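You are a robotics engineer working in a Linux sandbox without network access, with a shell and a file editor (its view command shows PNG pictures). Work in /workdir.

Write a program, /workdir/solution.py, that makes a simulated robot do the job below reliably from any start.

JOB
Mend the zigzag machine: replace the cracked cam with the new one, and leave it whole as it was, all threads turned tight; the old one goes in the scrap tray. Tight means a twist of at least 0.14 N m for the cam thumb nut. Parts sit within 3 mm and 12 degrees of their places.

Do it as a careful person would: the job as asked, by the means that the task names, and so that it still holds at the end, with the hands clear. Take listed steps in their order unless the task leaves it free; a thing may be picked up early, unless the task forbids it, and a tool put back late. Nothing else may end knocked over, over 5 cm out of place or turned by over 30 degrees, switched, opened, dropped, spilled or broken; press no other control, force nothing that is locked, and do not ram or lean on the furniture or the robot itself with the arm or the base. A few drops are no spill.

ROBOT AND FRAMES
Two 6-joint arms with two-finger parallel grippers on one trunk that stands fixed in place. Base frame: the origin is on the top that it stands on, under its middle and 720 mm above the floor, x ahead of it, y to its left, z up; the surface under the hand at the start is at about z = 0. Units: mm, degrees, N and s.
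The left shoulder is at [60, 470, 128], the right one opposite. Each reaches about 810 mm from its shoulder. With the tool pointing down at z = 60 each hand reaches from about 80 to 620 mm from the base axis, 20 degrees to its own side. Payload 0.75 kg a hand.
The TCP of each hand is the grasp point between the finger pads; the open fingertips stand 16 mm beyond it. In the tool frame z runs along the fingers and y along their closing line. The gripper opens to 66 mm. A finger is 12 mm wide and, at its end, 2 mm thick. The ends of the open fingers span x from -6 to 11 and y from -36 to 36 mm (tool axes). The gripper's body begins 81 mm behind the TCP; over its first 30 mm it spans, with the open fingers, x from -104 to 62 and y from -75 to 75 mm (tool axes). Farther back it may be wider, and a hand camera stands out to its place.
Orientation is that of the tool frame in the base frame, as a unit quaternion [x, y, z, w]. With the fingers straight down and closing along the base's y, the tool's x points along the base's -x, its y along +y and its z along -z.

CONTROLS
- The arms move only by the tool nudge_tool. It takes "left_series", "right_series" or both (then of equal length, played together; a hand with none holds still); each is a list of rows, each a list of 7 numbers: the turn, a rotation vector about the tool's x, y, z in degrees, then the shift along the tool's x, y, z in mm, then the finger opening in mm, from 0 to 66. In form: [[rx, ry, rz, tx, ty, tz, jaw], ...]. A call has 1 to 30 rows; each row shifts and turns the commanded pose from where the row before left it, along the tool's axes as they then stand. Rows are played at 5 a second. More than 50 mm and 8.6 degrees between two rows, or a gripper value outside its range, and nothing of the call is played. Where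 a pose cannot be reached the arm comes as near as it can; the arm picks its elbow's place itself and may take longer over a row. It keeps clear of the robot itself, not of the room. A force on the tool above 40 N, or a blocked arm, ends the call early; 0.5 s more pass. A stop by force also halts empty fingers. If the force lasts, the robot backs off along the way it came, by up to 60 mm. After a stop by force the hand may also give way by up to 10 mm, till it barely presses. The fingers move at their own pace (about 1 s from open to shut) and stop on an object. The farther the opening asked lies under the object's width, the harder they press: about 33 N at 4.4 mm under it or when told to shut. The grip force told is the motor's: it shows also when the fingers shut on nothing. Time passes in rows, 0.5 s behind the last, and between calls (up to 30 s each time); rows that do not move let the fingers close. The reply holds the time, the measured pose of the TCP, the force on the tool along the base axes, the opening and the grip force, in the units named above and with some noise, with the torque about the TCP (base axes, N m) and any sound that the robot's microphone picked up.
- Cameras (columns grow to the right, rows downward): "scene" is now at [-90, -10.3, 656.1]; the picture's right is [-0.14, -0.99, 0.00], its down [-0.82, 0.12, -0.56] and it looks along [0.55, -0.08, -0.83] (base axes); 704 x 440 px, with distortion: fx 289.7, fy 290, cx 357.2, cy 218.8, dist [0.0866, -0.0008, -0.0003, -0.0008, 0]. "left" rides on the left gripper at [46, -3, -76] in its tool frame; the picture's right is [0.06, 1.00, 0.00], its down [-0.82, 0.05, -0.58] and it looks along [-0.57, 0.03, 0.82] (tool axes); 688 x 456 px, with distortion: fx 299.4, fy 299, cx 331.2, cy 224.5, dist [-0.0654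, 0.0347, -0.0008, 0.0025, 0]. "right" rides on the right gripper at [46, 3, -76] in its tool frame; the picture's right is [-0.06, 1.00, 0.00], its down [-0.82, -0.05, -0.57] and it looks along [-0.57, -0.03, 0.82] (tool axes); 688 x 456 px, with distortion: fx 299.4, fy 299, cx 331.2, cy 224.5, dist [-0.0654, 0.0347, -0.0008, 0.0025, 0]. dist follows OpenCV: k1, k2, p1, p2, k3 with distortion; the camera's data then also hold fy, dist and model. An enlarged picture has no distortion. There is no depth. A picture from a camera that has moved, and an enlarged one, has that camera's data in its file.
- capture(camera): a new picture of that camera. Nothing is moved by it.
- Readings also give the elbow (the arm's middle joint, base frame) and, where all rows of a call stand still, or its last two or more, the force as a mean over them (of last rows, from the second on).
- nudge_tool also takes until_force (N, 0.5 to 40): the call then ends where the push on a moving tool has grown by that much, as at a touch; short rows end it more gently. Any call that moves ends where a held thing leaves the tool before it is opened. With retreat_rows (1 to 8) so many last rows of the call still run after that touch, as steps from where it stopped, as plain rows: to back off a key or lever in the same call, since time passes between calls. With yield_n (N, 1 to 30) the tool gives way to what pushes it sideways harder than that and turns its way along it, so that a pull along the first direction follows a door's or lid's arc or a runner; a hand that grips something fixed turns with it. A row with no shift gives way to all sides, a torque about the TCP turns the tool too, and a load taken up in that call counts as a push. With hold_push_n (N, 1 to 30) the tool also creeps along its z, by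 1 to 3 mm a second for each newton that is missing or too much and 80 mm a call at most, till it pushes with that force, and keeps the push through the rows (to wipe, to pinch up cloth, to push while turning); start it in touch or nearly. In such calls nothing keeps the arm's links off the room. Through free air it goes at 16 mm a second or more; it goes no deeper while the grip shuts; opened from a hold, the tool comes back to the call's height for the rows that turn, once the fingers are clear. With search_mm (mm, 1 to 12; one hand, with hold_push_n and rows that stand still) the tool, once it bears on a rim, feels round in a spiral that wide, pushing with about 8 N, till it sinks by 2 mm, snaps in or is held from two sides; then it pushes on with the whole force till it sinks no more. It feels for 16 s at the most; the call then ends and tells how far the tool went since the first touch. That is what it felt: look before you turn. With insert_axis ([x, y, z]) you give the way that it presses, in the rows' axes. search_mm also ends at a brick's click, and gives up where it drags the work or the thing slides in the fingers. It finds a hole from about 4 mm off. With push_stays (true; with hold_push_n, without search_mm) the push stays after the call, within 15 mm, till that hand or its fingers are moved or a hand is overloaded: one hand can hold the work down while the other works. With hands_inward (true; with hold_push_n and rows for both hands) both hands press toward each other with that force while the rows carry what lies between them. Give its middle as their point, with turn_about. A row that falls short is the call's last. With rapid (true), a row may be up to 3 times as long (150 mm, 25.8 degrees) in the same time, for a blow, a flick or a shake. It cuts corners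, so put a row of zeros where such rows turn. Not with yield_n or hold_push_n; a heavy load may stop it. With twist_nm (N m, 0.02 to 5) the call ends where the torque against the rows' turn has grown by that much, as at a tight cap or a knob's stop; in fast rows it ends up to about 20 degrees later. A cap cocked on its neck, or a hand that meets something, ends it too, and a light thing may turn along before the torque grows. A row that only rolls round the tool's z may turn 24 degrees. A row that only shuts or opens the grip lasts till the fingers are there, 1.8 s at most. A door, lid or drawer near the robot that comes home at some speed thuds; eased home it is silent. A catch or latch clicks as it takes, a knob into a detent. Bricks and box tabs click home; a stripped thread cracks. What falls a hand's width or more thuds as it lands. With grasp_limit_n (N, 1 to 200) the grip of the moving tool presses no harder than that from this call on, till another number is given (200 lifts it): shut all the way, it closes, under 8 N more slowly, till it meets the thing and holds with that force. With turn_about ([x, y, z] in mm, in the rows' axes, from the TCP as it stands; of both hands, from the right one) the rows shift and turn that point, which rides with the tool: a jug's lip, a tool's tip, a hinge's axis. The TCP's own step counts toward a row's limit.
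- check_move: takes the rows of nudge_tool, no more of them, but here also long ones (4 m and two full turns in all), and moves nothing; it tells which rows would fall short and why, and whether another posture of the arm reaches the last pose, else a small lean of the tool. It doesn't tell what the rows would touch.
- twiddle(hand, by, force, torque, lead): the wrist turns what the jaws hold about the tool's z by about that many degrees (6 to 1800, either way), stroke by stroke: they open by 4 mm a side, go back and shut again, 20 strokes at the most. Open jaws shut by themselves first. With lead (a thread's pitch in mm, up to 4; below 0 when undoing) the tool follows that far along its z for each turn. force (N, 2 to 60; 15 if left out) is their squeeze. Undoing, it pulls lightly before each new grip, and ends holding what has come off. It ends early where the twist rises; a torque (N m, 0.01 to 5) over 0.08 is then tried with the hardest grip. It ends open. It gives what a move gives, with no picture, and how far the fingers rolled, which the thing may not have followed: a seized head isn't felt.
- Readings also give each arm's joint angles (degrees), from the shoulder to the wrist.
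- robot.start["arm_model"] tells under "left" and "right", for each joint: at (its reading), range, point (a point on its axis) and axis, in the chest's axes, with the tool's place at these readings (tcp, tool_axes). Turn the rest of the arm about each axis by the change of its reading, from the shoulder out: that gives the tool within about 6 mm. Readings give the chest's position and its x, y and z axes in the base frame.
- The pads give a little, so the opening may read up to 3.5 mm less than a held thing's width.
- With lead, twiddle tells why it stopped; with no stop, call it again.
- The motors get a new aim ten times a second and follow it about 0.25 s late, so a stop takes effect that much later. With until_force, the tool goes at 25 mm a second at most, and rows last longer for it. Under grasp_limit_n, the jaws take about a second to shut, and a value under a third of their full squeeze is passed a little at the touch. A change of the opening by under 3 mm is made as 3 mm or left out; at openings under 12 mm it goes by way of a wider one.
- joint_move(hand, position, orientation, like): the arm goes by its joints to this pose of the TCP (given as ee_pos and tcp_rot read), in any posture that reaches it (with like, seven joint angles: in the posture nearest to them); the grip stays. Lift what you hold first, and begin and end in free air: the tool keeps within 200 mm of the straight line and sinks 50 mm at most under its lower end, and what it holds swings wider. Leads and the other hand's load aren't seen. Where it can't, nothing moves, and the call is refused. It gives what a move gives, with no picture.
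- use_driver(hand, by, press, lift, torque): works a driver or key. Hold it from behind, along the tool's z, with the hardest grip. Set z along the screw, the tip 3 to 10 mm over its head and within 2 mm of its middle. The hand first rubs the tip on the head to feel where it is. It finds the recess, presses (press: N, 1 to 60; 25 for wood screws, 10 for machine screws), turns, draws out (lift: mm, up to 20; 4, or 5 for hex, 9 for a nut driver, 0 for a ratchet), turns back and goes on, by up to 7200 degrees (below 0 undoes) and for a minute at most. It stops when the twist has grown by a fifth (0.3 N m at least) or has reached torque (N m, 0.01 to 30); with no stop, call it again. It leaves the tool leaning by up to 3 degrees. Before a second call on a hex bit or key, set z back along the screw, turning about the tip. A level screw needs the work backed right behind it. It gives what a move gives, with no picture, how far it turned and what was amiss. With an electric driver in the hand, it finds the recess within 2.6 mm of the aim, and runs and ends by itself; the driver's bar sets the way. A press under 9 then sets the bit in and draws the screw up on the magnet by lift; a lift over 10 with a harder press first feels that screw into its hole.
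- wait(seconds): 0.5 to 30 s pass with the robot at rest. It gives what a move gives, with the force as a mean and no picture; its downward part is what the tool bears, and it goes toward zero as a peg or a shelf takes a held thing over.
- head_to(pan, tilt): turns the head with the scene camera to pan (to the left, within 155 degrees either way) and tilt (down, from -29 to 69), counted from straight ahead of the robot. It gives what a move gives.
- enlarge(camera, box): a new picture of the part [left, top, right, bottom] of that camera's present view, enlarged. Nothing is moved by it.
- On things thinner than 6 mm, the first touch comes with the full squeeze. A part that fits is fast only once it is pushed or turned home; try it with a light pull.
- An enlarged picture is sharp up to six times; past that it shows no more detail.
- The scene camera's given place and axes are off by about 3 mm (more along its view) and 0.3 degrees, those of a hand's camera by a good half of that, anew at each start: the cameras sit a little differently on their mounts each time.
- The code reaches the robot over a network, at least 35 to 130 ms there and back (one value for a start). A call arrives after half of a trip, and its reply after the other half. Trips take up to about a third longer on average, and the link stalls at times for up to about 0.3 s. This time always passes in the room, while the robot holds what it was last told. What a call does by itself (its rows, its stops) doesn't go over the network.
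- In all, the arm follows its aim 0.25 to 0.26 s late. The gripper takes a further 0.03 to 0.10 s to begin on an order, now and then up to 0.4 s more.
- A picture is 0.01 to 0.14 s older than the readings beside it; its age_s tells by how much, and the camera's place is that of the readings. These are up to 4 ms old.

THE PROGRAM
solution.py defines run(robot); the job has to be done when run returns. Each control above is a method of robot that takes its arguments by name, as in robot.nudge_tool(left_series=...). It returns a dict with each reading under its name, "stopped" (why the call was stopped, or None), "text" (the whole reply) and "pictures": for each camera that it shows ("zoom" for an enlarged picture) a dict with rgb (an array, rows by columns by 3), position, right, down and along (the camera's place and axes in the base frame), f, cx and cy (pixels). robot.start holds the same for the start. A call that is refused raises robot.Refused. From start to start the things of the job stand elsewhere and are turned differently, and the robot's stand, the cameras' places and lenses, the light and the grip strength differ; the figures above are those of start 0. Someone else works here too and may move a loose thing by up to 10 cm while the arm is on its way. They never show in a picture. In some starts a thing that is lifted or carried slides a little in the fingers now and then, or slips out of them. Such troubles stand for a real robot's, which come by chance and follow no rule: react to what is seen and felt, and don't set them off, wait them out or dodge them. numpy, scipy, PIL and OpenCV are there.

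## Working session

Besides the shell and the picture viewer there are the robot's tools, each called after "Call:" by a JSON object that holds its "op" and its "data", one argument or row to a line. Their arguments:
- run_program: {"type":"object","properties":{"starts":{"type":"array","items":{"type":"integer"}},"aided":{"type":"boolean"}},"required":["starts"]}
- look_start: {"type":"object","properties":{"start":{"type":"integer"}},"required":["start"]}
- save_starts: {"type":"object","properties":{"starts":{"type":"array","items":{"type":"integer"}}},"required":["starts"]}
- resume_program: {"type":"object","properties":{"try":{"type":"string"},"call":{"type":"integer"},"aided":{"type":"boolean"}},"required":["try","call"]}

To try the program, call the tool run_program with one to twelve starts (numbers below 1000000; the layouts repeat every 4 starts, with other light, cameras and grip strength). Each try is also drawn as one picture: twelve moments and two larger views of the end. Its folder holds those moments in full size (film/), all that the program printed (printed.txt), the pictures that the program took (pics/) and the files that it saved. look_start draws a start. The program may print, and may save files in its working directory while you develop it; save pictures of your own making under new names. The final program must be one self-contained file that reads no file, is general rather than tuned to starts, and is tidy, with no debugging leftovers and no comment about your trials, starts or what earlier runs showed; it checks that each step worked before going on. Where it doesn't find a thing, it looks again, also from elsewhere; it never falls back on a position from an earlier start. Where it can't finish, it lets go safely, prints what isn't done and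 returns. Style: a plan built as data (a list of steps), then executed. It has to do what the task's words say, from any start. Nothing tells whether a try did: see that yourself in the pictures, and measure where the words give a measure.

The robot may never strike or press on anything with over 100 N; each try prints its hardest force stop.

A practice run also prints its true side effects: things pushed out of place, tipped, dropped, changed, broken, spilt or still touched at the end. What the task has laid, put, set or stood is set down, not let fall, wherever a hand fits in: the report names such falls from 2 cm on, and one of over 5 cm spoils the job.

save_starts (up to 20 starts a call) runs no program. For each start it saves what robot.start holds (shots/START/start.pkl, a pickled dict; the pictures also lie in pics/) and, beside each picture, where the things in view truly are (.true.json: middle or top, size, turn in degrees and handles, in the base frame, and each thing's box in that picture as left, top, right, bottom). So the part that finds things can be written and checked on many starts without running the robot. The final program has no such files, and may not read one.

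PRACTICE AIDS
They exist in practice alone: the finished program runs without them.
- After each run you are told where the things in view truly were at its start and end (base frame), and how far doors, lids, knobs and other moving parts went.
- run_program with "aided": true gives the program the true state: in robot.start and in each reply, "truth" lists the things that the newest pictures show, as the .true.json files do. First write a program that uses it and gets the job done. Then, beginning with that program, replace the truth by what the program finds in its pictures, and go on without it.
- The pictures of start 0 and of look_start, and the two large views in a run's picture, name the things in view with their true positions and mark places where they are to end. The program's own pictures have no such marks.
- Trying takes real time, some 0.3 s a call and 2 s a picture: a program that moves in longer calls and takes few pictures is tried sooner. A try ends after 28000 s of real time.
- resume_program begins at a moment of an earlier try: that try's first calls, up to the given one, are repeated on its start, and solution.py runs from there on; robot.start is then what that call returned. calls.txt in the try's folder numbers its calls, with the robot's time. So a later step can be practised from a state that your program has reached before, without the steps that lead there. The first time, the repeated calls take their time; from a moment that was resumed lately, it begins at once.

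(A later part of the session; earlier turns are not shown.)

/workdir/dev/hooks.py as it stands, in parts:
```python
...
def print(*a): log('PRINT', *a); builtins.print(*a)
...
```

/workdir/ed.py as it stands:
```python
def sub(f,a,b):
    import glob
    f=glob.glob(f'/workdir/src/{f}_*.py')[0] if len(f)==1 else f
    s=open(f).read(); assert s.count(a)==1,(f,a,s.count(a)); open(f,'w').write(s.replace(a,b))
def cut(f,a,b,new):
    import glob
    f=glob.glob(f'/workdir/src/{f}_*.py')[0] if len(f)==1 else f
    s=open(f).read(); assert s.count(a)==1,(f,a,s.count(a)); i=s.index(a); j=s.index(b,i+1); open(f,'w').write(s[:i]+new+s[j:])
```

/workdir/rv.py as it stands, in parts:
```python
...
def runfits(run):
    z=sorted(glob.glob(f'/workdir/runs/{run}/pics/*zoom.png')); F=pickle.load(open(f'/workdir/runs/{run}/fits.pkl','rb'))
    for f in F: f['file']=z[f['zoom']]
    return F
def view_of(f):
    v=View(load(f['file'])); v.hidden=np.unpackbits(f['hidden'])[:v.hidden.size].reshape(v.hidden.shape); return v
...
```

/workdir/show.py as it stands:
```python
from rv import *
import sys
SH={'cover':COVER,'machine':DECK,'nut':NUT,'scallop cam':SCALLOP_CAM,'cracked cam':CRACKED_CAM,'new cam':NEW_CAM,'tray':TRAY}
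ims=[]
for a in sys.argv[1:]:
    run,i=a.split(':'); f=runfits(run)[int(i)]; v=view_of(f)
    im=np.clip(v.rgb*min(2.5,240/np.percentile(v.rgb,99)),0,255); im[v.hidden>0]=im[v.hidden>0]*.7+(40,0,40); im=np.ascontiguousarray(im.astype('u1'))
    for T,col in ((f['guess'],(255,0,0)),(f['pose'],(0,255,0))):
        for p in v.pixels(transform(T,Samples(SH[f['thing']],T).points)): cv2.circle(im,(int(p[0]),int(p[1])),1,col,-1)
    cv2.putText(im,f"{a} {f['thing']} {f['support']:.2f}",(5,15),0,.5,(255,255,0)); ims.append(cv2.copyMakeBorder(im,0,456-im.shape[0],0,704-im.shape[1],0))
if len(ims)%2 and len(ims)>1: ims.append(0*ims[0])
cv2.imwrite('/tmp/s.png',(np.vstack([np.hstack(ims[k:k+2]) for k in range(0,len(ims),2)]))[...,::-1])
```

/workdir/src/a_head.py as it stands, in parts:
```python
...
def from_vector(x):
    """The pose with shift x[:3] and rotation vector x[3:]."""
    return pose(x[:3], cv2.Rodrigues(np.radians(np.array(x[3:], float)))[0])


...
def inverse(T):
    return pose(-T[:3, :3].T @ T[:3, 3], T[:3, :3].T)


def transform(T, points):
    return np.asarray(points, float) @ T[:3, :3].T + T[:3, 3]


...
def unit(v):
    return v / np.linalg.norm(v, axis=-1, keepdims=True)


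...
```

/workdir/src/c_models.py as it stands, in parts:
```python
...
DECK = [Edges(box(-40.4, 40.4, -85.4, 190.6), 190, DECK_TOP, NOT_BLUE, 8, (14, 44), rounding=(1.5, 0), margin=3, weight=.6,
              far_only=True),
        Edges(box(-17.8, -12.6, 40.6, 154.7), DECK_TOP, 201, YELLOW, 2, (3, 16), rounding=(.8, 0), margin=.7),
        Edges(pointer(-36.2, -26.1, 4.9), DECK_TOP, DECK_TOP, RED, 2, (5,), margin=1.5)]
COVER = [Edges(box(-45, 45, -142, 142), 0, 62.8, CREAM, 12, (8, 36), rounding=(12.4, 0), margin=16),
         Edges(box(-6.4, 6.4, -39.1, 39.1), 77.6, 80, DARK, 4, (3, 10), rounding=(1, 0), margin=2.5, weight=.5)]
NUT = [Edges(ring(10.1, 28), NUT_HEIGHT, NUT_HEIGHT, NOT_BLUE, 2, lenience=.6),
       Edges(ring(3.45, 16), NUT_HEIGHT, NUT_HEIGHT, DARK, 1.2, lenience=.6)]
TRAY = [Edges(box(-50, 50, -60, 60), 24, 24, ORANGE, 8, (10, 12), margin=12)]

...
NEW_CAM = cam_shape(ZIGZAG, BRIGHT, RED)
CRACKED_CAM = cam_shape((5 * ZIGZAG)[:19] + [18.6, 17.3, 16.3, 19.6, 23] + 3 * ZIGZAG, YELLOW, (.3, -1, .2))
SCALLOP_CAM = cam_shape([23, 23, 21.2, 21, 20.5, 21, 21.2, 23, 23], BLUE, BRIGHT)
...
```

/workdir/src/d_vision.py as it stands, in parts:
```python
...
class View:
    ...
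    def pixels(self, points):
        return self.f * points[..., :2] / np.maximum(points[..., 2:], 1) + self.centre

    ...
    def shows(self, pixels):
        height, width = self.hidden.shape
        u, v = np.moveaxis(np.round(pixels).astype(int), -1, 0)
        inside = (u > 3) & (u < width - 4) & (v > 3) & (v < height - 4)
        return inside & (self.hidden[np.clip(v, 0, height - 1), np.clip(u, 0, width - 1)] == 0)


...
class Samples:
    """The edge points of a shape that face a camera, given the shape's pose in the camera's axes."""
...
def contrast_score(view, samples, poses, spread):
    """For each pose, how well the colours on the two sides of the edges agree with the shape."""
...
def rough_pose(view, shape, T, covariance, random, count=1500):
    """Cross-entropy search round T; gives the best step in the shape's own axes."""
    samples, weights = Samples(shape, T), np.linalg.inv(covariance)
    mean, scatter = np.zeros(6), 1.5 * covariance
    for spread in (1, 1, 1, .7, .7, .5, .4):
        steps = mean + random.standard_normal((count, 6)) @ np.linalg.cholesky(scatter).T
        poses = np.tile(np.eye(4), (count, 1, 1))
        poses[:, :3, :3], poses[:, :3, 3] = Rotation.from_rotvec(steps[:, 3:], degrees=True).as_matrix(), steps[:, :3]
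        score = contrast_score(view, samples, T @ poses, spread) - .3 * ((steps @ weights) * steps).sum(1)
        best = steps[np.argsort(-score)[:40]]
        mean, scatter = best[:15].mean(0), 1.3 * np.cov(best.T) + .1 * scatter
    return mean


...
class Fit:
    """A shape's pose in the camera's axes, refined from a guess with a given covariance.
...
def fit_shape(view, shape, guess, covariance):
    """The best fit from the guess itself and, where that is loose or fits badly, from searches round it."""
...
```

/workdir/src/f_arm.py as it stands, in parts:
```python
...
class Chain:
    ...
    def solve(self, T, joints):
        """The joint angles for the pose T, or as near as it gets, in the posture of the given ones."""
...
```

```bash
cd /workdir && ls runs | tail -30 && grep -h "tray by" runs/025_start*/log.txt | cut -c1-230 | head -80
```

```text
013_start1
014_start0
015_start3
016_start3
017_start3
018_start3
019_start3
020_start3
021_start3
022_start4
022_start5
023_start10
023_start5
023_start6
023_start7
023_start8
023_start9
024_start9
025_start11
025_start12
025_start13
025_start14
025_start15
025_start16
025_start17
025_start18
025_start19
025_start20
025_start21
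025_start22
[ 15]   see#4 tray by scene: ok  sup 1.00 n 44 sh [1.] step [ 0.5 -0.7  0.7 -0.2 -0.   6.1] m2 1.1 -> [ 145.8 -266.     0.1] yaw 0.1 tilt 0.1 TRUE [145.0, -260.0, 13.0] yaw 0.0 tilt 0 z [0.0, 25.0]
[ 17]   see#6 tray by scene: ok  sup 1.00 n 44 sh [1.] step [-0.  -0.   0.1 -0.1  0.  -0. ] m2 0.1 -> [ 145.8 -266.     0.1] yaw 0.0 tilt 0.1 TRUE [145.0, -260.0, 13.0] yaw 0.0 tilt 0 z [0.0, 25.0]
[ 46]   see#17 tray by scene: ok  sup 1.00 n 44 sh [1.] step [-0.  0.  0. -0. -0.  0.] m2 0.0 -> [ 147.1 -265.     0.1] yaw 0.2 tilt 0.1 TRUE [145.0, -260.0, 13.0] yaw 0.0 tilt 0 z [0.0, 25.0]
[146]   see#41 tray by scene: ok  sup 1.00 n 44 sh [1.] step [ 0.  0.  0. -0. -0. -0.] m2 0.0 -> [ 147.2 -264.4    0.2] yaw 0.2 tilt 0.2 TRUE [145.0, -260.0, 13.0] yaw 0.0 tilt 0 z [0.0, 25.0]
[178]   see#57 tray by scene: ok  sup 1.00 n 44 sh [1.] step [-0.  0.  0. -0. -0.  0.] m2 0.0 -> [ 147.3 -264.4    0.2] yaw 0.3 tilt 0.2 TRUE [145.0, -260.0, 13.0] yaw 0.0 tilt 0 z [0.0, 25.0]
[196]   see#66 tray by right: BAD sup 0.29 n 5 sh [0.29] step [ 0.8  0.4  0.3  0.1 -0.1 -0.1] m2 0.1  TRUE [145.0, -260.0, 13.0] yaw 0.0 tilt 0 z [0.0, 25.0]
[215]   see#74 tray by scene: ok  sup 1.00 n 44 sh [1.] step [ 0.  0.  0. -0. -0.  0.] m2 0.0 -> [ 147.3 -264.1    0.2] yaw 0.3 tilt 0.2 TRUE [145.0, -260.0, 13.0] yaw 0.0 tilt 0 z [0.0, 25.0]
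[229]   see#80 tray by right: ok  sup 1.00 n 21 sh [1.] step [ 0.   2.5 -0.5  0.1 -0.  -0.1] m2 0.8 -> [ 142.4 -262.1    0. ] yaw -0.2 tilt 0.1 TRUE [145.0, -260.0, 13.0] yaw 0.0 tilt 0 z [0.0, 25.0]
[240]   see#83 tray by scene: ok  sup 1.00 n 44 sh [1.] step [ 0.2 -1.2 -0.   0.  -0.   0.1] m2 0.5 -> [ 142.3 -263.1   -0. ] yaw -0.2 tilt 0.1 TRUE [145.0, -260.0, 13.0] yaw 0.0 tilt 0 z [0.0, 25.0]
[247]   see#90 tray by scene: ok  sup 1.00 n 44 sh [1.] step [-0. -0. -0. -0.  0. -0.] m2 0.0 -> [ 142.3 -263.    -0.1] yaw -0.2 tilt 0.1 TRUE [145.0, -260.0, 13.0] yaw 0.0 tilt 0 z [0.0, 25.0]
[307]   see#110 tray by scene: ok  sup 1.00 n 44 sh [1.] step [-0. -0. -0. -0. -0.  0.] m2 0.0 -> [ 142.3 -263.    -0.1] yaw -0.2 tilt 0.1 TRUE [145.0, -260.0, 13.0] yaw 0.0 tilt 0 z [0.0, 25.0]
[353]   see#129 tray by scene: ok  sup 1.00 n 44 sh [1.] step [ 0.  0. -0. -0. -0.  0.] m2 0.0 -> [ 142.3 -263.    -0.1] yaw -0.2 tilt 0.1 TRUE [145.0, -260.0, 13.0] yaw 0.0 tilt 0 z [0.0, 25.0]
[479]   see#154 tray by scene: ok  sup 1.00 n 44 sh [1.] step [ 0. -0. -0. -0. -0. -0.] m2 0.0 -> [ 142.3 -263.    -0.1] yaw -0.2 tilt 0.1 TRUE [145.0, -260.0, 13.0] yaw 0.0 tilt 0 z [0.0, 25.0]
[523]   see#168 tray by scene: ok  sup 1.00 n 44 sh [1.] step [ 0. -0. -0. -0. -0.  0.] m2 0.0 -> [ 142.2 -263.1   -0.1] yaw -0.2 tilt 0.1 TRUE [145.0, -260.0, 13.0] yaw 0.0 tilt 0 z [0.0, 25.0]
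[ 15]   see#4 tray by scene: ok  sup 1.00 n 44 sh [1.] step [ 0.9  1.5 -0.3  0.1 -0.   5.8] m2 0.7 -> [ 146.5 -264.5   -0. ] yaw -0.2 tilt 0.0 TRUE [145.0, -260.0, 13.0] yaw 0.0 tilt 0 z [0.0, 25.0]
[ 17]   see#6 tray by scene: ok  sup 1.00 n 44 sh [1.] step [ 0.1 -0.1 -0.1  0.  -0.   0. ] m2 0.1 -> [ 146.6 -264.6   -0. ] yaw -0.2 tilt 0.0 TRUE [145.0, -260.0, 13.0] yaw 0.0 tilt 0 z [0.0, 25.0]
[ 47]   see#17 tray by scene: ok  sup 1.00 n 44 sh [1.] step [ 0. -0. -0.  0. -0.  0.] m2 0.0 -> [ 147.2 -264.7   -0. ] yaw 0.0 tilt 0.1 TRUE [145.0, -260.0, 13.0] yaw 0.0 tilt 0 z [0.0, 25.0]
[134]   see#40 tray by scene: ok  sup 1.00 n 44 sh [1.] step [ 0.  0. -0.  0. -0. -0.] m2 0.0 -> [ 147.5 -264.6   -0.1] yaw 0.0 tilt 0.1 TRUE [145.0, -260.0, 13.0] yaw 0.0 tilt 0 z [0.0, 25.0]
[171]   see#56 tray by scene: ok  sup 1.00 n 44 sh [1.] step [ 0. -0. -0.  0. -0.  0.] m2 0.0 -> [ 147.8 -264.4   -0.1] yaw 0.0 tilt 0.2 TRUE [145.0, -260.0, 13.0] yaw 0.0 tilt 0 z [0.0, 25.0]
[187]   see#65 tray by right: ok  sup 1.00 n 18 sh [1.] step [ 0.8 -0.5 -3.9 -0.2  0.1  0.2] m2 2.3 -> [ 149.6 -262.6   -0.1] yaw 0.3 tilt 0.1 TRUE [145.0, -260.0, 13.0] yaw 0.0 tilt 0 z [0.0, 25.0]
[198]   see#68 tray by scene: ok  sup 1.00 n 44 sh [1.] step [-0.5 -0.9  0.   0.  -0.  -0.1] m2 0.4 -> [ 148.9 -263.4   -0.1] yaw 0.2 tilt 0.2 TRUE [145.0, -260.0, 13.0] yaw 0.0 tilt 0 z [0.0, 25.0]
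[205]   see#75 tray by scene: ok  sup 0.98 n 43 sh [0.98] step [ 0. -0. -0. -0. -0. -0.] m2 0.0 -> [ 148.6 -263.3   -0.2] yaw 0.1 tilt 0.2 TRUE [145.0, -260.0, 13.0] yaw 0.0 tilt 0 z [0.0, 25.0]
[262]   see#95 tray by scene: ok  sup 1.00 n 44 sh [1.] step [ 0. -0. -0.  0. -0. -0.] m2 0.0 -> [ 148.8 -263.4   -0.2] yaw 0.1 tilt 0.2 TRUE [145.0, -260.0, 13.0] yaw 0.0 tilt 0 z [0.0, 25.0]
[317]   see#114 tray by scene: ok  sup 1.00 n 44 sh [1.] step [ 0. -0. -0. -0. -0. -0.] m2 0.0 -> [ 148.8 -263.3   -0.3] yaw 0.1 tilt 0.2 TRUE [145.0, -260.0, 13.0] yaw 0.0 tilt 0 z [0.0, 25.0]
[445]   see#139 tray by scene: ok  sup 0.98 n 43 sh [0.98] step [-0. -0. -0.  0. -0.  0.] m2 0.0 -> [ 148.8 -263.2   -0.3] yaw 0.1 tilt 0.2 TRUE [145.0, -260.0, 13.0] yaw 0.0 tilt 0 z [0.0, 25.0]
[489]   see#153 tray by scene: ok  sup 1.00 n 44 sh [1.] step [ 0. -0. -0.  0. -0. -0.] m2 0.0 -> [ 148.8 -263.3   -0.3] yaw 0.1 tilt 0.2 TRUE [145.0, -260.0, 13.0] yaw 0.0 tilt 0 z [0.0, 25.0]
[ 15]   see#4 tray by scene: ok  sup 0.98 n 43 sh [0.98] step [ 1.   1.6 -0.1 -0.   0.   5.6] m2 0.6 -> [ 146.6 -264.2   -0. ] yaw -0.4 tilt 0.0 TRUE [145.0, -260.0, 13.0] yaw 0.0 tilt 0 z [0.0, 25.0]
[ 17]   see#6 tray by scene: ok  sup 1.00 n 44 sh [1.] step [-0.1 -0.   0.1  0.  -0.   0.1] m2 0.1 -> [ 146.5 -264.3    0. ] yaw -0.3 tilt 0.0 TRUE [145.0, -260.0, 13.0] yaw 0.0 tilt 0 z [0.0, 25.0]
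[ 44]   see#17 tray by scene: ok  sup 0.98 n 43 sh [0.98] step [ 0.  0.  0.  0. -0. -0.] m2 0.0 -> [ 147.9 -262.5   -0. ] yaw 0.0 tilt 0.1 TRUE [145.0, -260.0, 13.0] yaw 0.0 tilt 0 z [0.0, 25.0]
[127]   see#40 tray by scene: ok  sup 0.93 n 41 sh [0.93] step [ 0. -0. -0.  0. -0. -0.] m2 0.0 -> [ 148.2 -262.    -0. ] yaw 0.0 tilt 0.1 TRUE [145.0, -260.0, 13.0] yaw 0.0 tilt 0 z [0.0, 25.0]
[160]   see#56 tray by scene: ok  sup 0.95 n 42 sh [0.95] step [ 0.  0. -0. -0. -0.  0.] m2 0.0 -> [ 148.5 -261.7   -0.1] yaw 0.1 tilt 0.1 TRUE [145.0, -260.0, 13.0] yaw 0.0 tilt 0 z [0.0, 25.0]
[177]   see#65 tray by right: ok  sup 1.00 n 15 sh [1.] step [-1.6  0.  -0.9 -0.   0.1  0.1] m2 0.3 -> [ 148.1 -261.2   -0.1] yaw 0.2 tilt 0.1 TRUE [145.0, -260.0, 13.0] yaw 0.0 tilt 0 z [0.0, 25.0]
[188]   see#68 tray by scene: ok  sup 0.93 n 41 sh [0.93] step [ 0.6 -0.3 -0.   0.  -0.   0. ] m2 0.1 -> [ 148.1 -261.3   -0.1] yaw 0.1 tilt 0.1 TRUE [145.0, -260.0, 13.0] yaw 0.0 tilt 0 z [0.0, 25.0]
[195]   see#75 tray by scene: ok  sup 0.98 n 43 sh [0.98] step [ 0.  0. -0.  0. -0.  0.] m2 0.0 -> [ 147.9 -261.1   -0.2] yaw 0.1 tilt 0.1 TRUE [145.0, -260.0, 13.0] yaw 0.0 tilt 0 z [0.0, 25.0]
[242]   see#95 tray by scene: ok  sup 0.93 n 41 sh [0.93] step [ 0.1  0.  -0.  -0.   0.  -0. ] m2 0.0 -> [ 148.  -261.2   -0.2] yaw 0.1 tilt 0.1 TRUE [145.0, -260.0, 13.0] yaw 0.0 tilt 0 z [0.0, 25.0]
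[288]   see#114 tray by scene: ok  sup 0.91 n 40 sh [0.91] step [-0. -0. -0.  0. -0. -0.] m2 0.0 -> [ 148.  -261.1   -0.3] yaw 0.1 tilt 0.2 TRUE [145.0, -260.0, 13.0] yaw 0.0 tilt 0 z [0.0, 25.0]
[413]   see#139 tray by scene: ok  sup 1.00 n 44 sh [1.] step [ 0. -0. -0. -0. -0.  0.] m2 0.0 -> [ 148.  -261.    -0.3] yaw 0.2 tilt 0.2 TRUE [145.0, -260.0, 13.0] yaw 0.0 tilt 0 z [0.0, 25.0]
[452]   see#153 tray by scene: ok  sup 0.95 n 42 sh [0.95] step [ 0. -0. -0.  0. -0. -0.] m2 0.0 -> [ 148.  -261.1   -0.3] yaw 0.2 tilt 0.2 TRUE [145.0, -260.0, 13.0] yaw 0.0 tilt 0 z [0.0, 25.0]
[ 15]   see#4 tray by scene: ok  sup 0.93 n 41 sh [0.93] step [-0.4 -2.7 -0.1  0.  -0.   6.2] m2 0.8 -> [ 144.9 -255.4   -0. ] yaw 0.2 tilt 0.0 TRUE [145.0, -260.0, 13.0] yaw 0.0 tilt 0 z [0.0, 25.0]
[ 17]   see#6 tray by scene: ok  sup 0.95 n 42 sh [0.95] step [ 0.1 -0.2 -0.2  0.1 -0.   0. ] m2 0.1 -> [ 145.  -255.7   -0. ] yaw 0.3 tilt 0.1 TRUE [145.0, -260.0, 13.0] yaw 0.0 tilt 0 z [0.0, 25.0]
[ 44]   see#17 tray by scene: ok  sup 0.98 n 43 sh [0.98] step [-0.   0.1  0.   0.  -0.   0. ] m2 0.0 -> [ 145.2 -256.7    0.1] yaw 0.4 tilt 0.1 TRUE [145.0, -260.0, 13.0] yaw 0.0 tilt 0 z [0.0, 25.0]
[136]   see#41 tray by scene: ok  sup 0.91 n 40 sh [0.91] step [ 0.  0.  0.  0. -0. -0.] m2 0.0 -> [ 145.4 -257.2    0.1] yaw 0.4 tilt 0.1 TRUE [145.0, -260.0, 13.0] yaw 0.0 tilt 0 z [0.0, 25.0]
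[169]   see#57 tray by scene: ok  sup 0.98 n 43 sh [0.98] step [-0.  0.  0.  0. -0.  0.] m2 0.0 -> [ 145.5 -257.3    0.1] yaw 0.4 tilt 0.2 TRUE [145.0, -260.0, 13.0] yaw 0.0 tilt 0 z [0.0, 25.0]
[186]   see#66 tray by right: ok  sup 1.00 n 18 sh [1.] step [-1.2  2.6  2.4  0.3 -0.   0.7] m2 1.0 -> [ 144.  -257.4    0.1] yaw 1.0 tilt 0.2 TRUE [145.0, -260.0, 13.0] yaw 0.0 tilt 0 z [0.0, 25.0]
[197]   see#69 tray by scene: ok  sup 0.95 n 42 sh [0.95] step [ 0.8 -0.4  0.  -0.  -0.  -0.6] m2 0.6 -> [ 144.2 -257.6    0.1] yaw 0.4 tilt 0.2 TRUE [145.0, -260.0, 13.0] yaw 0.0 tilt 0 z [0.0, 25.0]
[204]   see#76 tray by scene: ok  sup 0.98 n 43 sh [0.98] step [-0. -0.  0. -0. -0.  0.] m2 0.0 -> [ 143.3 -257.5    0. ] yaw 0.3 tilt 0.2 TRUE [145.0, -260.0, 13.0] yaw 0.0 tilt 0 z [0.0, 25.0]
[259]   see#96 tray by scene: ok  sup 1.00 n 44 sh [1.] step [-0. -0.  0.  0. -0. -0.] m2 0.0 -> [ 143.3 -257.5    0. ] yaw 0.3 tilt 0.2 TRUE [145.0, -260.0, 13.0] yaw 0.0 tilt 0 z [0.0, 25.0]
[312]   see#115 tray by scene: ok  sup 0.95 n 42 sh [0.95] step [ 0.  0.  0.  0. -0.  0.] m2 0.0 -> [ 143.4 -257.5    0. ] yaw 0.3 tilt 0.2 TRUE [145.0, -260.0, 13.0] yaw 0.0 tilt 0 z [0.0, 25.0]
[429]   see#140 tray by scene: ok  sup 0.98 n 43 sh [0.98] step [ 0.  0.  0. -0. -0. -0.] m2 0.0 -> [ 143.4 -257.5    0. ] yaw 0.3 tilt 0.2 TRUE [145.0, -260.0, 13.0] yaw 0.0 tilt 0 z [0.0, 25.0]
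[472]   see#154 tray by scene: ok  sup 1.00 n 44 sh [1.] step [-0. -0.  0.  0. -0.  0.] m2 0.0 -> [ 143.3 -257.6    0.1] yaw 0.3 tilt 0.2 TRUE [145.0, -260.0, 13.0] yaw 0.0 tilt 0 z [0.0, 25.0]
[ 15]   see#4 tray by scene: ok  sup 1.00 n 44 sh [1.] step [ 1.2  0.3  0.  -0.  -0.   6.1] m2 0.6 -> [ 146.7 -259.     0. ] yaw 0.0 tilt 0.0 TRUE [145.0, -260.0, 13.0] yaw 0.0 tilt 0 z [0.0, 25.0]
[ 17]   see#6 tray by scene: ok  sup 1.00 n 44 sh [1.] step [ 0. -0. -0. -0.  0. -0.] m2 0.0 -> [ 146.8 -259.2    0. ] yaw 0.0 tilt 0.0 TRUE [145.0, -260.0, 13.0] yaw 0.0 tilt 0 z [0.0, 25.0]
[ 48]   see#17 tray by scene: ok  sup 1.00 n 44 sh [1.] step [-0.  0. -0. -0. -0. -0.] m2 0.0 -> [ 147.1 -260.     0. ] yaw 0.2 tilt 0.0 TRUE [145.0, -260.0, 13.0] yaw 0.0 tilt 0 z [0.0, 25.0]
[143]   see#41 tray by scene: ok  sup 1.00 n 44 sh [1.] step [ 0.  0. -0. -0. -0. -0.] m2 0.0 -> [ 147.3 -260.2    0. ] yaw 0.2 tilt 0.1 TRUE [145.0, -260.0, 13.0] yaw 0.0 tilt 0 z [0.0, 25.0]
[177]   see#57 tray by scene: ok  sup 1.00 n 44 sh [1.] step [-0. -0. -0. -0. -0.  0.] m2 0.0 -> [ 147.5 -260.3    0. ] yaw 0.3 tilt 0.1 TRUE [145.0, -260.0, 13.0] yaw 0.0 tilt 0 z [0.0, 25.0]
[195]   see#66 tray by right: ok  sup 1.00 n 15 sh [1.] step [-4.5  1.8  1.9  0.3  0.2  0.1] m2 2.3 -> [ 144.2 -260.5    0.1] yaw 0.3 tilt 0.1 TRUE [145.0, -260.0, 13.0] yaw 0.0 tilt 0 z [0.0, 25.0]
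[206]   see#69 tray by scene: ok  sup 1.00 n 44 sh [1.] step [ 2.  -0.1 -0.   0.  -0.   0.1] m2 1.2 -> [ 144.8 -260.4    0. ] yaw 0.1 tilt 0.0 TRUE [145.0, -260.0, 13.0] yaw 0.0 tilt 0 z [0.0, 25.0]
[213]   see#76 tray by scene: ok  sup 1.00 n 44 sh [1.] step [ 0. -0. -0. -0. -0.  0.] m2 0.0 -> [ 144.3 -260.3   -0.1] yaw 0.0 tilt 0.0 TRUE [145.0, -260.0, 13.0] yaw 0.0 tilt 0 z [0.0, 25.0]
[275]   see#96 tray by scene: ok  sup 1.00 n 44 sh [1.] step [-0. -0. -0. -0. -0. -0.] m2 0.0 -> [ 144.3 -260.3   -0.1] yaw 0.1 tilt 0.0 TRUE [145.0, -260.0, 13.0] yaw 0.0 tilt 0 z [0.0, 25.0]
[323]   see#115 tray by scene: ok  sup 1.00 n 44 sh [1.] step [ 0. -0. -0. -0. -0. -0.] m2 0.0 -> [ 144.4 -260.4   -0.1] yaw 0.1 tilt 0.0 TRUE [145.0, -260.0, 13.0] yaw 0.0 tilt 0 z [0.0, 25.0]
[482]   see#141 tray by scene: ok  sup 1.00 n 44 sh [1.] step [-0. -0. -0. -0. -0.  0.] m2 0.0 -> [ 144.4 -260.4   -0.2] yaw 0.1 tilt 0.1 TRUE [145.0, -260.0, 13.0] yaw 0.0 tilt 0 z [0.0, 25.0]
[526]   see#155 tray by scene: ok  sup 1.00 n 44 sh [1.] step [ 0. -0. -0. -0. -0.  0.] m2 0.0 -> [ 144.4 -260.5   -0.1] yaw 0.1 tilt 0.0 TRUE [145.0, -260.0, 13.0] yaw 0.0 tilt 0 z [0.0, 25.0]
[ 15]   see#4 tray by scene: ok  sup 1.00 n 44 sh [1.] step [ 3.5  2.9  0.2 -0.  -0.  -6.2] m2 1.1 -> [ 148.3 -262.4    0. ] yaw -0.3 tilt 0.0 TRUE [145.0, -260.0, 13.0] yaw 0.0 tilt 0 z [0.0, 25.0]
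[ 17]   see#6 tray by scene: ok  sup 1.00 n 44 sh [1.] step [-0.   0.   0.1 -0.1  0.  -0. ] m2 0.2 -> [ 148.3 -262.4    0. ] yaw -0.3 tilt 0.1 TRUE [145.0, -260.0, 13.0] yaw 0.0 tilt 0 z [0.0, 25.0]
[ 47]   see#17 tray by scene: ok  sup 1.00 n 44 sh [1.] step [-0.  -0.   0.   0.  -0.   0.1] m2 0.0 -> [ 149.  -263.1    0. ] yaw 0.1 tilt 0.0 TRUE [145.0, -260.0, 13.0] yaw 0.0 tilt 0 z [0.0, 25.0]
[141]   see#40 tray by scene: ok  sup 1.00 n 44 sh [1.] step [ 0. -0. -0.  0. -0. -0.] m2 0.0 -> [ 149.4 -263.1    0. ] yaw 0.1 tilt 0.1 TRUE [145.0, -260.0, 13.0] yaw 0.0 tilt 0 z [0.0, 25.0]
[175]   see#56 tray by scene: ok  sup 0.95 n 42 sh [0.95] step [ 0. -0. -0. -0. -0. -0.] m2 0.0 -> [ 149.6 -263.    -0. ] yaw 0.1 tilt 0.1 TRUE [145.0, -260.0, 13.0] yaw 0.0 tilt 0 z [0.0, 25.0]
[191]   see#65 tray by right: ok  sup 1.00 n 20 sh [1.] step [ 1.2  0.8 -1.6 -0.1 -0.1  0.4] m2 0.9 -> [ 150.4 -261.7   -0.1] yaw 0.4 tilt 0.1 TRUE [145.0, -260.0, 13.0] yaw 0.0 tilt 0 z [0.0, 25.0]
[202]   see#68 tray by scene: ok  sup 1.00 n 44 sh [1.] step [-0.3 -1.2 -0.  -0.  -0.  -0.2] m2 0.6 -> [ 150.  -262.3   -0.1] yaw 0.2 tilt 0.1 TRUE [145.0, -260.0, 13.0] yaw 0.0 tilt 0 z [0.0, 25.0]
[209]   see#75 tray by scene: ok  sup 1.00 n 44 sh [1.] step [ 0.  -0.  -0.  -0.   0.  -0.1] m2 0.0 -> [ 149.7 -262.2   -0.2] yaw 0.1 tilt 0.1 TRUE [145.0, -260.0, 13.0] yaw 0.0 tilt 0 z [0.0, 25.0]
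[259]   see#95 tray by scene: ok  sup 1.00 n 44 sh [1.] step [-0.  -0.  -0.   0.  -0.   0.1] m2 0.0 -> [ 149.8 -262.3   -0.2] yaw 0.2 tilt 0.1 TRUE [145.0, -260.0, 13.0] yaw 0.0 tilt 0 z [0.0, 25.0]
[303]   see#114 tray by scene: ok  sup 1.00 n 44 sh [1.] step [ 0.  -0.  -0.1  0.  -0.  -0. ] m2 0.0 -> [ 149.8 -262.3   -0.3] yaw 0.2 tilt 0.1 TRUE [145.0, -260.0, 13.0] yaw 0.0 tilt 0 z [0.0, 25.0]
[422]   see#139 tray by scene: ok  sup 1.00 n 44 sh [1.] step [ 0.  -0.  -0.   0.  -0.  -0.1] m2 0.0 -> [ 149.8 -262.2   -0.3] yaw 0.2 tilt 0.1 TRUE [145.0, -260.0, 13.0] yaw 0.0 tilt 0 z [0.0, 25.0]
[474]   see#153 tray by scene: ok  sup 1.00 n 44 sh [1.] step [-0.  0. -0.  0. -0.  0.] m2 0.0 -> [ 149.8 -262.2   -0.3] yaw 0.2 tilt 0.1 TRUE [145.0, -260.0, 13.0] yaw 0.0 tilt 0 z [0.0, 25.0]
[ 15]   see#4 tray by scene: ok  sup 0.95 n 42 sh [0.95] step [ 1.7  1.2  0.  -0.  -0.   6. ] m2 0.7 -> [ 147.1 -258.3    0. ] yaw 0.0 tilt 0.0 TRUE [145.0, -260.0, 13.0] yaw 0.0 tilt 0 z [0.0, 25.0]
[ 17]   see#6 tray by scene: ok  sup 1.00 n 44 sh [1.] step [ 0.  -0.1 -0.1  0.  -0.   0. ] m2 0.1 -> [ 147.2 -258.5    0. ] yaw 0.0 tilt 0.0 TRUE [145.0, -260.0, 13.0] yaw 0.0 tilt 0 z [0.0, 25.0]
[ 44]   see#17 tray by scene: ok  sup 0.95 n 42 sh [0.95] step [ 0. -0. -0.  0. -0. -0.] m2 0.0 -> [ 147.9 -258.8    0. ] yaw 0.2 tilt 0.1 TRUE [145.0, -260.0, 13.0] yaw 0.0 tilt 0 z [0.0, 25.0]
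[135]   see#40 tray by scene: ok  sup 0.98 n 43 sh [0.98] step [ 0. -0. -0.  0. -0.  0.] m2 0.0 -> [ 148.2 -258.8    0. ] yaw 0.3 tilt 0.1 TRUE [145.0, -260.0, 13.0] yaw 0.0 tilt 0 z [0.0, 25.0]
[168]   see#56 tray by scene: ok  sup 0.98 n 43 sh [0.98] step [ 0. -0. -0.  0. -0.  0.] m2 0.0 -> [ 148.4 -258.8    0.1] yaw 0.3 tilt 0.1 TRUE [145.0, -260.0, 13.0] yaw 0.0 tilt 0 z [0.0, 25.0]
[185]   see#65 tray by right: ok  sup 1.00 n 19 sh [1.] step [-1.3  0.7 -0.4  0.   0.1  0.2] m2 0.2 -> [ 147.8 -258.4    0. ] yaw 0.5 tilt 0.1 TRUE [145.0, -260.0, 13.0] yaw 0.0 tilt 0 z [0.0, 25.0]
```

```bash
cd /workdir && cat rv.py; tail -30 runs/025_start22/log.txt | cut -c1-220
```

```text
from vt import *
def runfits(run):
    z=sorted(glob.glob(f'/workdir/runs/{run}/pics/*zoom.png')); F=pickle.load(open(f'/workdir/runs/{run}/fits.pkl','rb'))
    for f in F: f['file']=z[f['zoom']]
    return F
def view_of(f):
    v=View(load(f['file'])); v.hidden=np.unpackbits(f['hidden'])[:v.hidden.size].reshape(v.hidden.shape); return v
def rect(v,T,z,R=28,s=12,marks=()):
    a=(np.arange(2*R*s)+.5)/s-R; X,Y=np.meshgrid(a,-a)
    uv=v.pixels(transform(T,np.stack([X,Y,0*X+z],-1))).astype('f4'); im=cv2.remap(v.rgb,uv[...,0],uv[...,1],cv2.INTER_CUBIC)
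    im=np.clip(im*min(2.5,230/np.percentile(im,99)),0,255).astype('u1')
    for p in marks: cv2.circle(im,(int((p[0]+R)*s),int((R-p[1])*s)),1,(0,255,0),-1)
    return im
[124] choose nut ('left', 'az', -76, 'lean', 1, array([428., 544.,   0.,  20.,   0.])) cpu 0.6
[124] PRINT while freeing the left hand: the left arm does not reach [197.   9. 292.]
[124] choose nut ('left', 'az', -76, 'lean', 1, array([444., 352.,   0.,  20.,   0.])) cpu 0.6
[124] PRINT while freeing the left hand: the left arm does not reach [197.   9. 292.]
[124] === STEP 2 undo the thumb nut t 192.7 cpu 22
[124] PRINT undo the thumb nut: the left arm does not reach [197.   9. 292.]
[124] choose nut ('left', 'az', -76, 'lean', 1, array([284., 464.,   0.,  60.,   0.])) cpu 0.6
[124] PRINT while freeing the left hand: the left arm does not reach [197.   9. 292.]
[124] choose nut ('left', 'az', -76, 'lean', 1, array([460., 288.,   0.,  40.,   0.])) cpu 0.6
[124] PRINT while freeing the left hand: the left arm does not reach [197.   9. 292.]
[124] choose nut ('left', 'az', -76, 'lean', 1, array([492., 192.,   0.,  20.,   0.])) cpu 0.6
[124] PRINT while freeing the left hand: the left arm does not reach [197.   9. 292.]
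[124] === STEP 2 undo the thumb nut t 192.7 cpu 24
[124] PRINT undo the thumb nut: the left arm does not reach [197.   9. 292.]
[124] choose nut ('left', 'az', -76, 'lean', 1, array([204., 384.,   0.,  60.,   0.])) cpu 0.6
[124] PRINT while freeing the left hand: the left arm does not reach [197.   9. 292.]
[124] choose nut ('left', 'az', -76, 'lean', 1, array([236., 544.,   0.,  80.,   0.])) cpu 0.6
[124] PRINT while freeing the left hand: the left arm does not reach [197.   9. 292.]
[124] choose nut ('left', 'az', -76, 'lean', 1, array([476., 112.,   0.,  20.,   0.])) cpu 0.6
[124] PRINT while freeing the left hand: the left arm does not reach [197.   9. 292.]
[124] === STEP 2 undo the thumb nut t 192.7 cpu 26
[124] PRINT undo the thumb nut: the left arm does not reach [197.   9. 292.]
[124] choose nut ('left', 'az', -76, 'lean', 1, array([540., 240.,   0., -20.,   0.])) cpu 0.6
[124] PRINT while freeing the left hand: the left arm does not reach [197.   9. 292.]
[124] choose nut ('left', 'az', -76, 'lean', 1, array([540., 144.,   0.,   0.,   0.])) cpu 0.6
[124] PRINT while freeing the left hand: the left arm does not reach [197.   9. 292.]
[124] choose nut ('left', 'az', -76, 'lean', 1, array([476.,  48.,   0.,  40.,   0.])) cpu 0.6
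[124] PRINT while freeing the left hand: the left arm does not reach [197.   9. 292.]
[124] PRINT Not done: undo the thumb nut; take the scallop cam off; lay the cracked cam in the scrap tray; fit the new cam; put the scallop cam back; screw the thumb nut on tight; put the cover back; see that the cracked
[124] cpu 28.23738507
```

```bash
cd /workdir && python3 show.py 025_start11:66 025_start11:80 025_start13:65 025_start15:66 && python3 - <<'E'
from rv import *
f=runfits('025_start11')[66]; v=view_of(f)
print(np.sqrt(np.diag(f['S'])), f['guess'])
r=np.random.default_rng(0)
for k in range(3):
    st=rough_pose(v,TRAY,f['guess'],f['S'],r); F=Fit(v,TRAY,f['guess'],f['S'],st); print(st.round(1),F.step.round(1),F.support,F.count,F.merit,F.step@np.linalg.solve(f['S'],F.step))
E
```

```text
[3.78 4.11 3.23 0.67 0.52 2.06] [[  -0.79    0.61    0.02   -3.45]
 [   0.43    0.52    0.74 -110.94]
 [   0.44    0.59   -0.67  182.45]
 [   0.      0.      0.      1.  ]]
[-1.8 -0.5 -0.4 -0.1  0.1 -0.6] [ 0.8  0.4  0.3  0.1 -0.1 -0.1] 0.29411764705882354 5 4.9744411630097005 0.05111767398059893
[-1.4 -0.5 -0.9 -0.1  0.1 -0.5] [ 0.8  0.4  0.3  0.1 -0.1 -0.1] 0.29411764705882354 5 4.974437136459177 0.05112572708164601
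[-1.2 -0.6 -0.8 -0.1  0.1 -0.3] [ 0.8  0.4  0.3  0.1 -0.1 -0.1] 0.29411764705882354 5 4.974234730366854 0.0515305392662921
```

View /tmp/s.png

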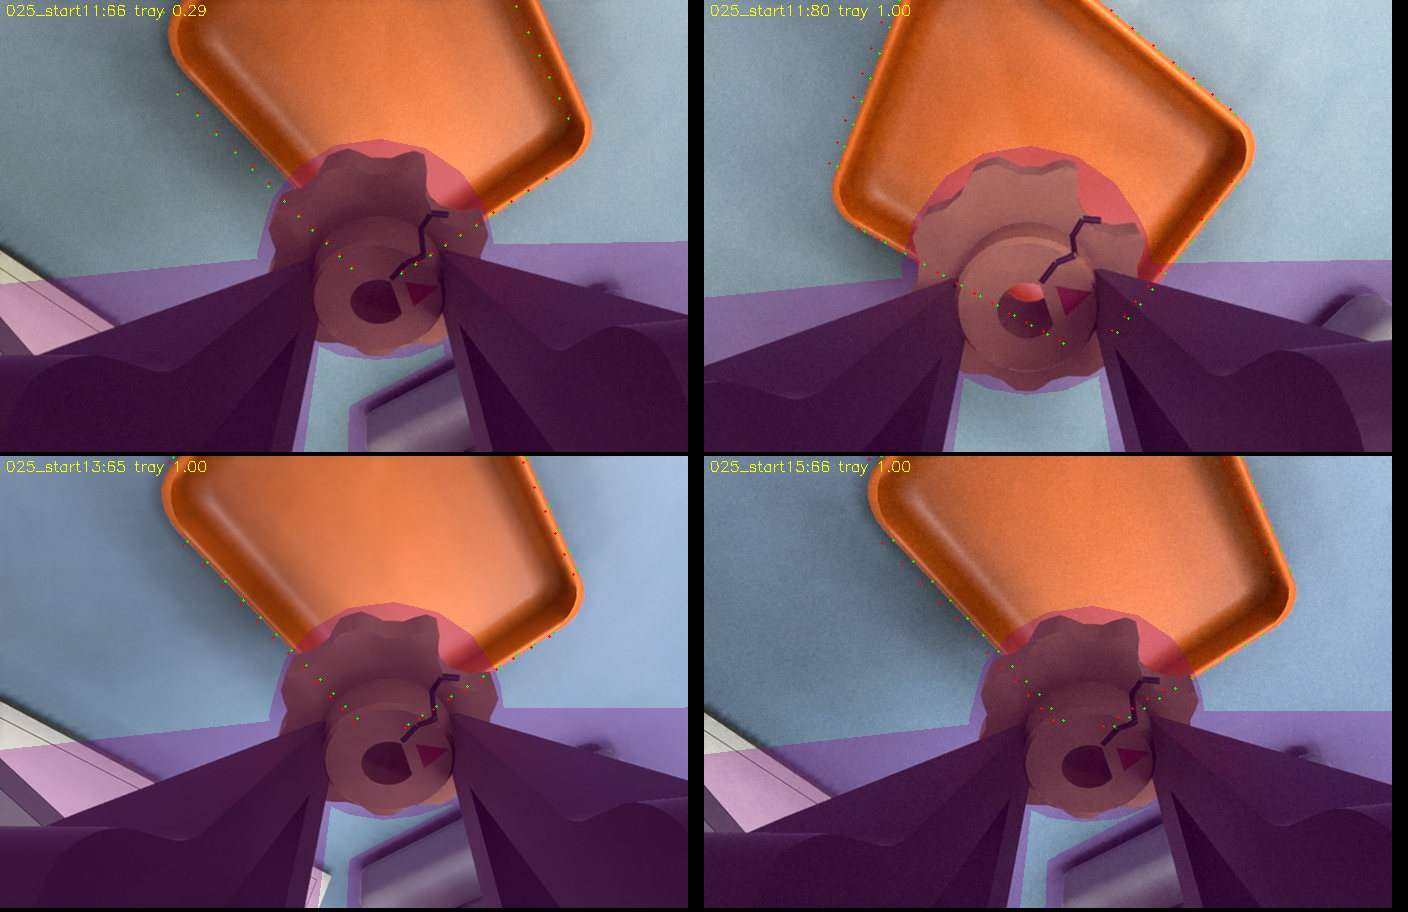

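```bash
cd /workdir && cat vt.py | head -30; nproc; cat > pert.py <<'E'
"""perturbation test of fit_shape on recorded pictures"""
import os; os.environ['OMP_NUM_THREADS']='1'; os.environ['OPENBLAS_NUM_THREADS']='1'
from rv import *
import vt, sys, collections, multiprocessing as mp, time
cv2.setNumThreads(1)
SH={'cover':COVER,'machine':DECK,'nut':NUT,'scallop cam':SCALLOP_CAM,'cracked cam':CRACKED_CAM,'new cam':NEW_CAM,'tray':TRAY}
def one(a):
    f,seed=a; r=np.random.default_rng(seed); v=view_of(f); S=f['S']
    d=np.linalg.cholesky(S)@unit(r.standard_normal(6))*4.5
    t=time.process_time(); F=fit_shape(v,SH[f['thing']],f['pose']@inverse(from_vector(d)),S)
    e=np.linalg.norm(v.pixels(transform(F.pose,Samples(SH[f['thing']],f['pose']).points))-v.pixels(transform(f['pose'],Samples(SH[f['thing']],f['pose']).points)),axis=1).mean()
    return (f['thing'],f['camera']=='scene'),F.good,e<3.5,time.process_time()-t
if __name__=='__main__':
    jobs=[]
    for run in sys.argv[1:]:
        for f in runfits(run):
            if f['good'] and np.sqrt(np.trace(f['S'][:3,:3]))>2: jobs+=[(f,len(jobs)+k) for k in range(4 if f['thing']=='tray' and f['camera']!='scene' else 1)]
    R=collections.defaultdict(list)
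    for k,*x in mp.Pool(8).map(one,jobs): R[k].append(x)
    for k in sorted(R):
        x=np.array(R[k],float); print(k,len(x),'right',int((x[:,0]*x[:,1]).sum()),'wrong-but-good',int((x[:,0]*(1-x[:,1])).sum()),'bad',int((1-x[:,0]).sum()),'cpu %.2f'%x[:,2].mean())
E
time python3 pert.py 025_start1{1,2,3,4,5,6,7,8,9} 025_start2{0,1}
```

```text
from tl import *
import os
for f in('a_head','b_shapes','c_models','d_vision'):
    if os.path.exists(f'/workdir/src/{f}.py'): exec(open(f'/workdir/src/{f}.py').read())
def overlay(view,shape,T,s=1,crop=None):
    im=cv2.resize(view.rgb.astype('u1'),None,fx=s,fy=s,interpolation=cv2.INTER_CUBIC)
    S=Samples(shape,T); shown,found,off,n=nearest_edges(view,S,T,2.5); U=view.pixels(transform(T,S.points))
    for u,a,b,o in zip(U,shown,found,off):
        if abs(u).max()<3000: cv2.circle(im,tuple(int(v) for v in (u+.5)*s),1,(0,255,0) if b and abs(o)<1.5 else (255,0,255) if a else (90,90,0),-1)
    return im
def bundle(items,make,p0,sig,iters=3,verbose=True):
    """items: list of (view,guess,cov,T); make(p)->shape. Refines p and the poses."""
    names=list(sig); p=dict(p0); Ts=[it[3] for it in items]
    for it in range(iters):
        A=np.diag([1/sig[k]**2 for k in names]); b=-A@np.array([p[k]-p0[k] for k in names]); res=[]
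        shape=make(p); var=[make({**p,k:p[k]+.02}) for k in names]
        for i,(view,guess,cov,_) in enumerate(items):
            fit=Fit(view,shape,guess,cov,to_vector(inverse(guess)@Ts[i])); T=Ts[i]=fit.pose
            S=Samples(shape,T); shown,found,off,n=nearest_edges(view,S,T,3)
            X=transform(T,S.points); pull=(view.f/X[:,2:]*np.c_[n,-(n*X[:,:2]).sum(1)/X[:,2]])@T[:3,:3]
            J=np.c_[pull,np.radians(np.cross(S.points,pull))]; eye=inverse(T)[:3,3]; K=[]
            for v in var:
                pts=[e.seen_from(eye)[0] for e in v]; d=(np.array([pts[g][k] for g,k in zip(S.group,S.number)])-S.points)/.02
                d[abs(d).max(1)>5]=0; K.append((pull*d).sum(1))
            K=np.array(K).T; w=found*S.weight/(1+(off/1.2)**2)**2*4; Wi=np.linalg.inv(cov)
            H=np.linalg.inv(J.T@(J*w[:,None])+Wi); B=K.T@(J*w[:,None])
            A+=K.T@(K*w[:,None])-B@H@B.T; b+=K.T@(w*off)-B@H@(J.T@(w*off)-Wi@fit.step); res.append((fit.support,np.median(abs(off[found]))))
        d=np.linalg.solve(A,b)
        for k,x in zip(names,d): p[k]+=float(x)
        if verbose and it==iters-1: print({k:(round(p[k],2),round(float(s),2)) for k,s in zip(names,np.sqrt(np.diag(np.linalg.inv(A))))},'support,res',np.mean(res,0),'min',np.min(res,0))
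2
('cover', False) 57 right 29 wrong-but-good 25 bad 3 cpu 0.59
('cover', True) 66 right 62 wrong-but-good 4 bad 0 cpu 0.43
('cracked cam', False) 25 right 25 wrong-but-good 0 bad 0 cpu 0.25
('cracked cam', True) 12 right 12 wrong-but-good 0 bad 0 cpu 0.23
('machine', False) 171 right 46 wrong-but-good 124 bad 1 cpu 0.42
('new cam', False) 12 right 12 wrong-but-good 0 bad 0 cpu 0.26
('new cam', True) 35 right 35 wrong-but-good 0 bad 0 cpu 0.25
('nut', False) 237 right 118 wrong-but-good 96 bad 23 cpu 0.24
('nut', True) 22 right 13 wrong-but-good 9 bad 0 cpu 0.19
('scallop cam', False) 33 right 33 wrong-but-good 0 bad 0 cpu 0.25
('scallop cam', True) 22 right 22 wrong-but-good 0 bad 0 cpu 0.20
('tray', False) 44 right 32 wrong-but-good 4 bad 8 cpu 0.27
('tray', True) 23 right 17 wrong-but-good 5 bad 1 cpu 0.25
real	2m9.517s
user	4m3.658s
sys	0m12.828s
```

```bash
cd /workdir && python3 - <<'E'
from ed import *
cut('pert.py',"    e=np.linalg.norm(v.pixels","    return (f['thing']","""    t=time.process_time()-t; sh=SH[f['thing']]; A,B=Samples(sh,f['pose']),Samples(sh,F.pose)
    a,b=v.pixels(transform(f['pose'],A.points)),v.pixels(transform(F.pose,B.points)); m=v.shows(a)
    al=unit(v.pixels(transform(f['pose'],A.points+.1*A.along))-a+1e-9); dd=b[None]-a[:,None]; k=np.linalg.norm(dd,axis=2).argmin(1); dd=dd[np.arange(len(a)),k]
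    e=np.percentile(abs(dd[:,0]*al[:,1]-dd[:,1]*al[:,0])[m],80)
""")
sub('pert.py',"e<3.5,time.process_time()-t","e<2.5,t")
sub('pert.py',"mp.Pool(8)","mp.Pool(2)")
E
time python3 pert.py 025_start1{1,2,3,4,5,6,7,8,9} 025_start2{0,1}
```

```text
('cover', False) 57 right 41 wrong-but-good 13 bad 3 cpu 0.53
('cover', True) 66 right 62 wrong-but-good 4 bad 0 cpu 0.39
('cracked cam', False) 25 right 25 wrong-but-good 0 bad 0 cpu 0.22
('cracked cam', True) 12 right 12 wrong-but-good 0 bad 0 cpu 0.21
('machine', False) 171 right 166 wrong-but-good 4 bad 1 cpu 0.38
('new cam', False) 12 right 12 wrong-but-good 0 bad 0 cpu 0.22
('new cam', True) 35 right 35 wrong-but-good 0 bad 0 cpu 0.22
('nut', False) 237 right 212 wrong-but-good 2 bad 23 cpu 0.21
('nut', True) 22 right 22 wrong-but-good 0 bad 0 cpu 0.17
('scallop cam', False) 33 right 33 wrong-but-good 0 bad 0 cpu 0.23
('scallop cam', True) 22 right 22 wrong-but-good 0 bad 0 cpu 0.18
('tray', False) 44 right 36 wrong-but-good 0 bad 8 cpu 0.24
('tray', True) 23 right 17 wrong-but-good 5 bad 1 cpu 0.23
real	1m58.337s
user	3m39.359s
sys	0m11.968s
```

```bash
cd /workdir && cp -r src src_025 && python3 - <<'E'
from ed import *
sub('d',"""    for spread in (1, 1, 1, .7, .7, .5, .4):
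""","""    for spread in (1, 1, 1, .8, .7, .5, .4):
""")
sub('d',"""        score = contrast_score(view, samples, T @ poses, spread) - .3 * ((steps @ weights) * steps).sum(1)
""","""        score = sum(contrast_score(view, samples, T @ poses, k * spread) for k in (1, .4)) - .3 * ((steps @ weights) * steps).sum(1)
""")
sub('c',"ORANGE, 8, (10, 12), margin=12)","ORANGE, 8, (18, 22), margin=12)")
E
time python3 pert.py 025_start1{1,2,3,4,5,6,7,8,9} 025_start2{0,1}
```

```text
('cover', False) 57 right 45 wrong-but-good 12 bad 0 cpu 0.89
('cover', True) 66 right 66 wrong-but-good 0 bad 0 cpu 0.72
('cracked cam', False) 25 right 25 wrong-but-good 0 bad 0 cpu 0.42
('cracked cam', True) 12 right 12 wrong-but-good 0 bad 0 cpu 0.39
('machine', False) 171 right 167 wrong-but-good 3 bad 1 cpu 0.70
('new cam', False) 12 right 12 wrong-but-good 0 bad 0 cpu 0.43
('new cam', True) 35 right 35 wrong-but-good 0 bad 0 cpu 0.43
('nut', False) 237 right 222 wrong-but-good 4 bad 11 cpu 0.37
('nut', True) 22 right 22 wrong-but-good 0 bad 0 cpu 0.32
('scallop cam', False) 33 right 33 wrong-but-good 0 bad 0 cpu 0.42
('scallop cam', True) 22 right 22 wrong-but-good 0 bad 0 cpu 0.33
('tray', False) 44 right 43 wrong-but-good 0 bad 1 cpu 0.65
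('tray', True) 23 right 23 wrong-but-good 0 bad 0 cpu 0.45
real	3m34.879s
user	6m38.152s
sys	0m21.671s
```

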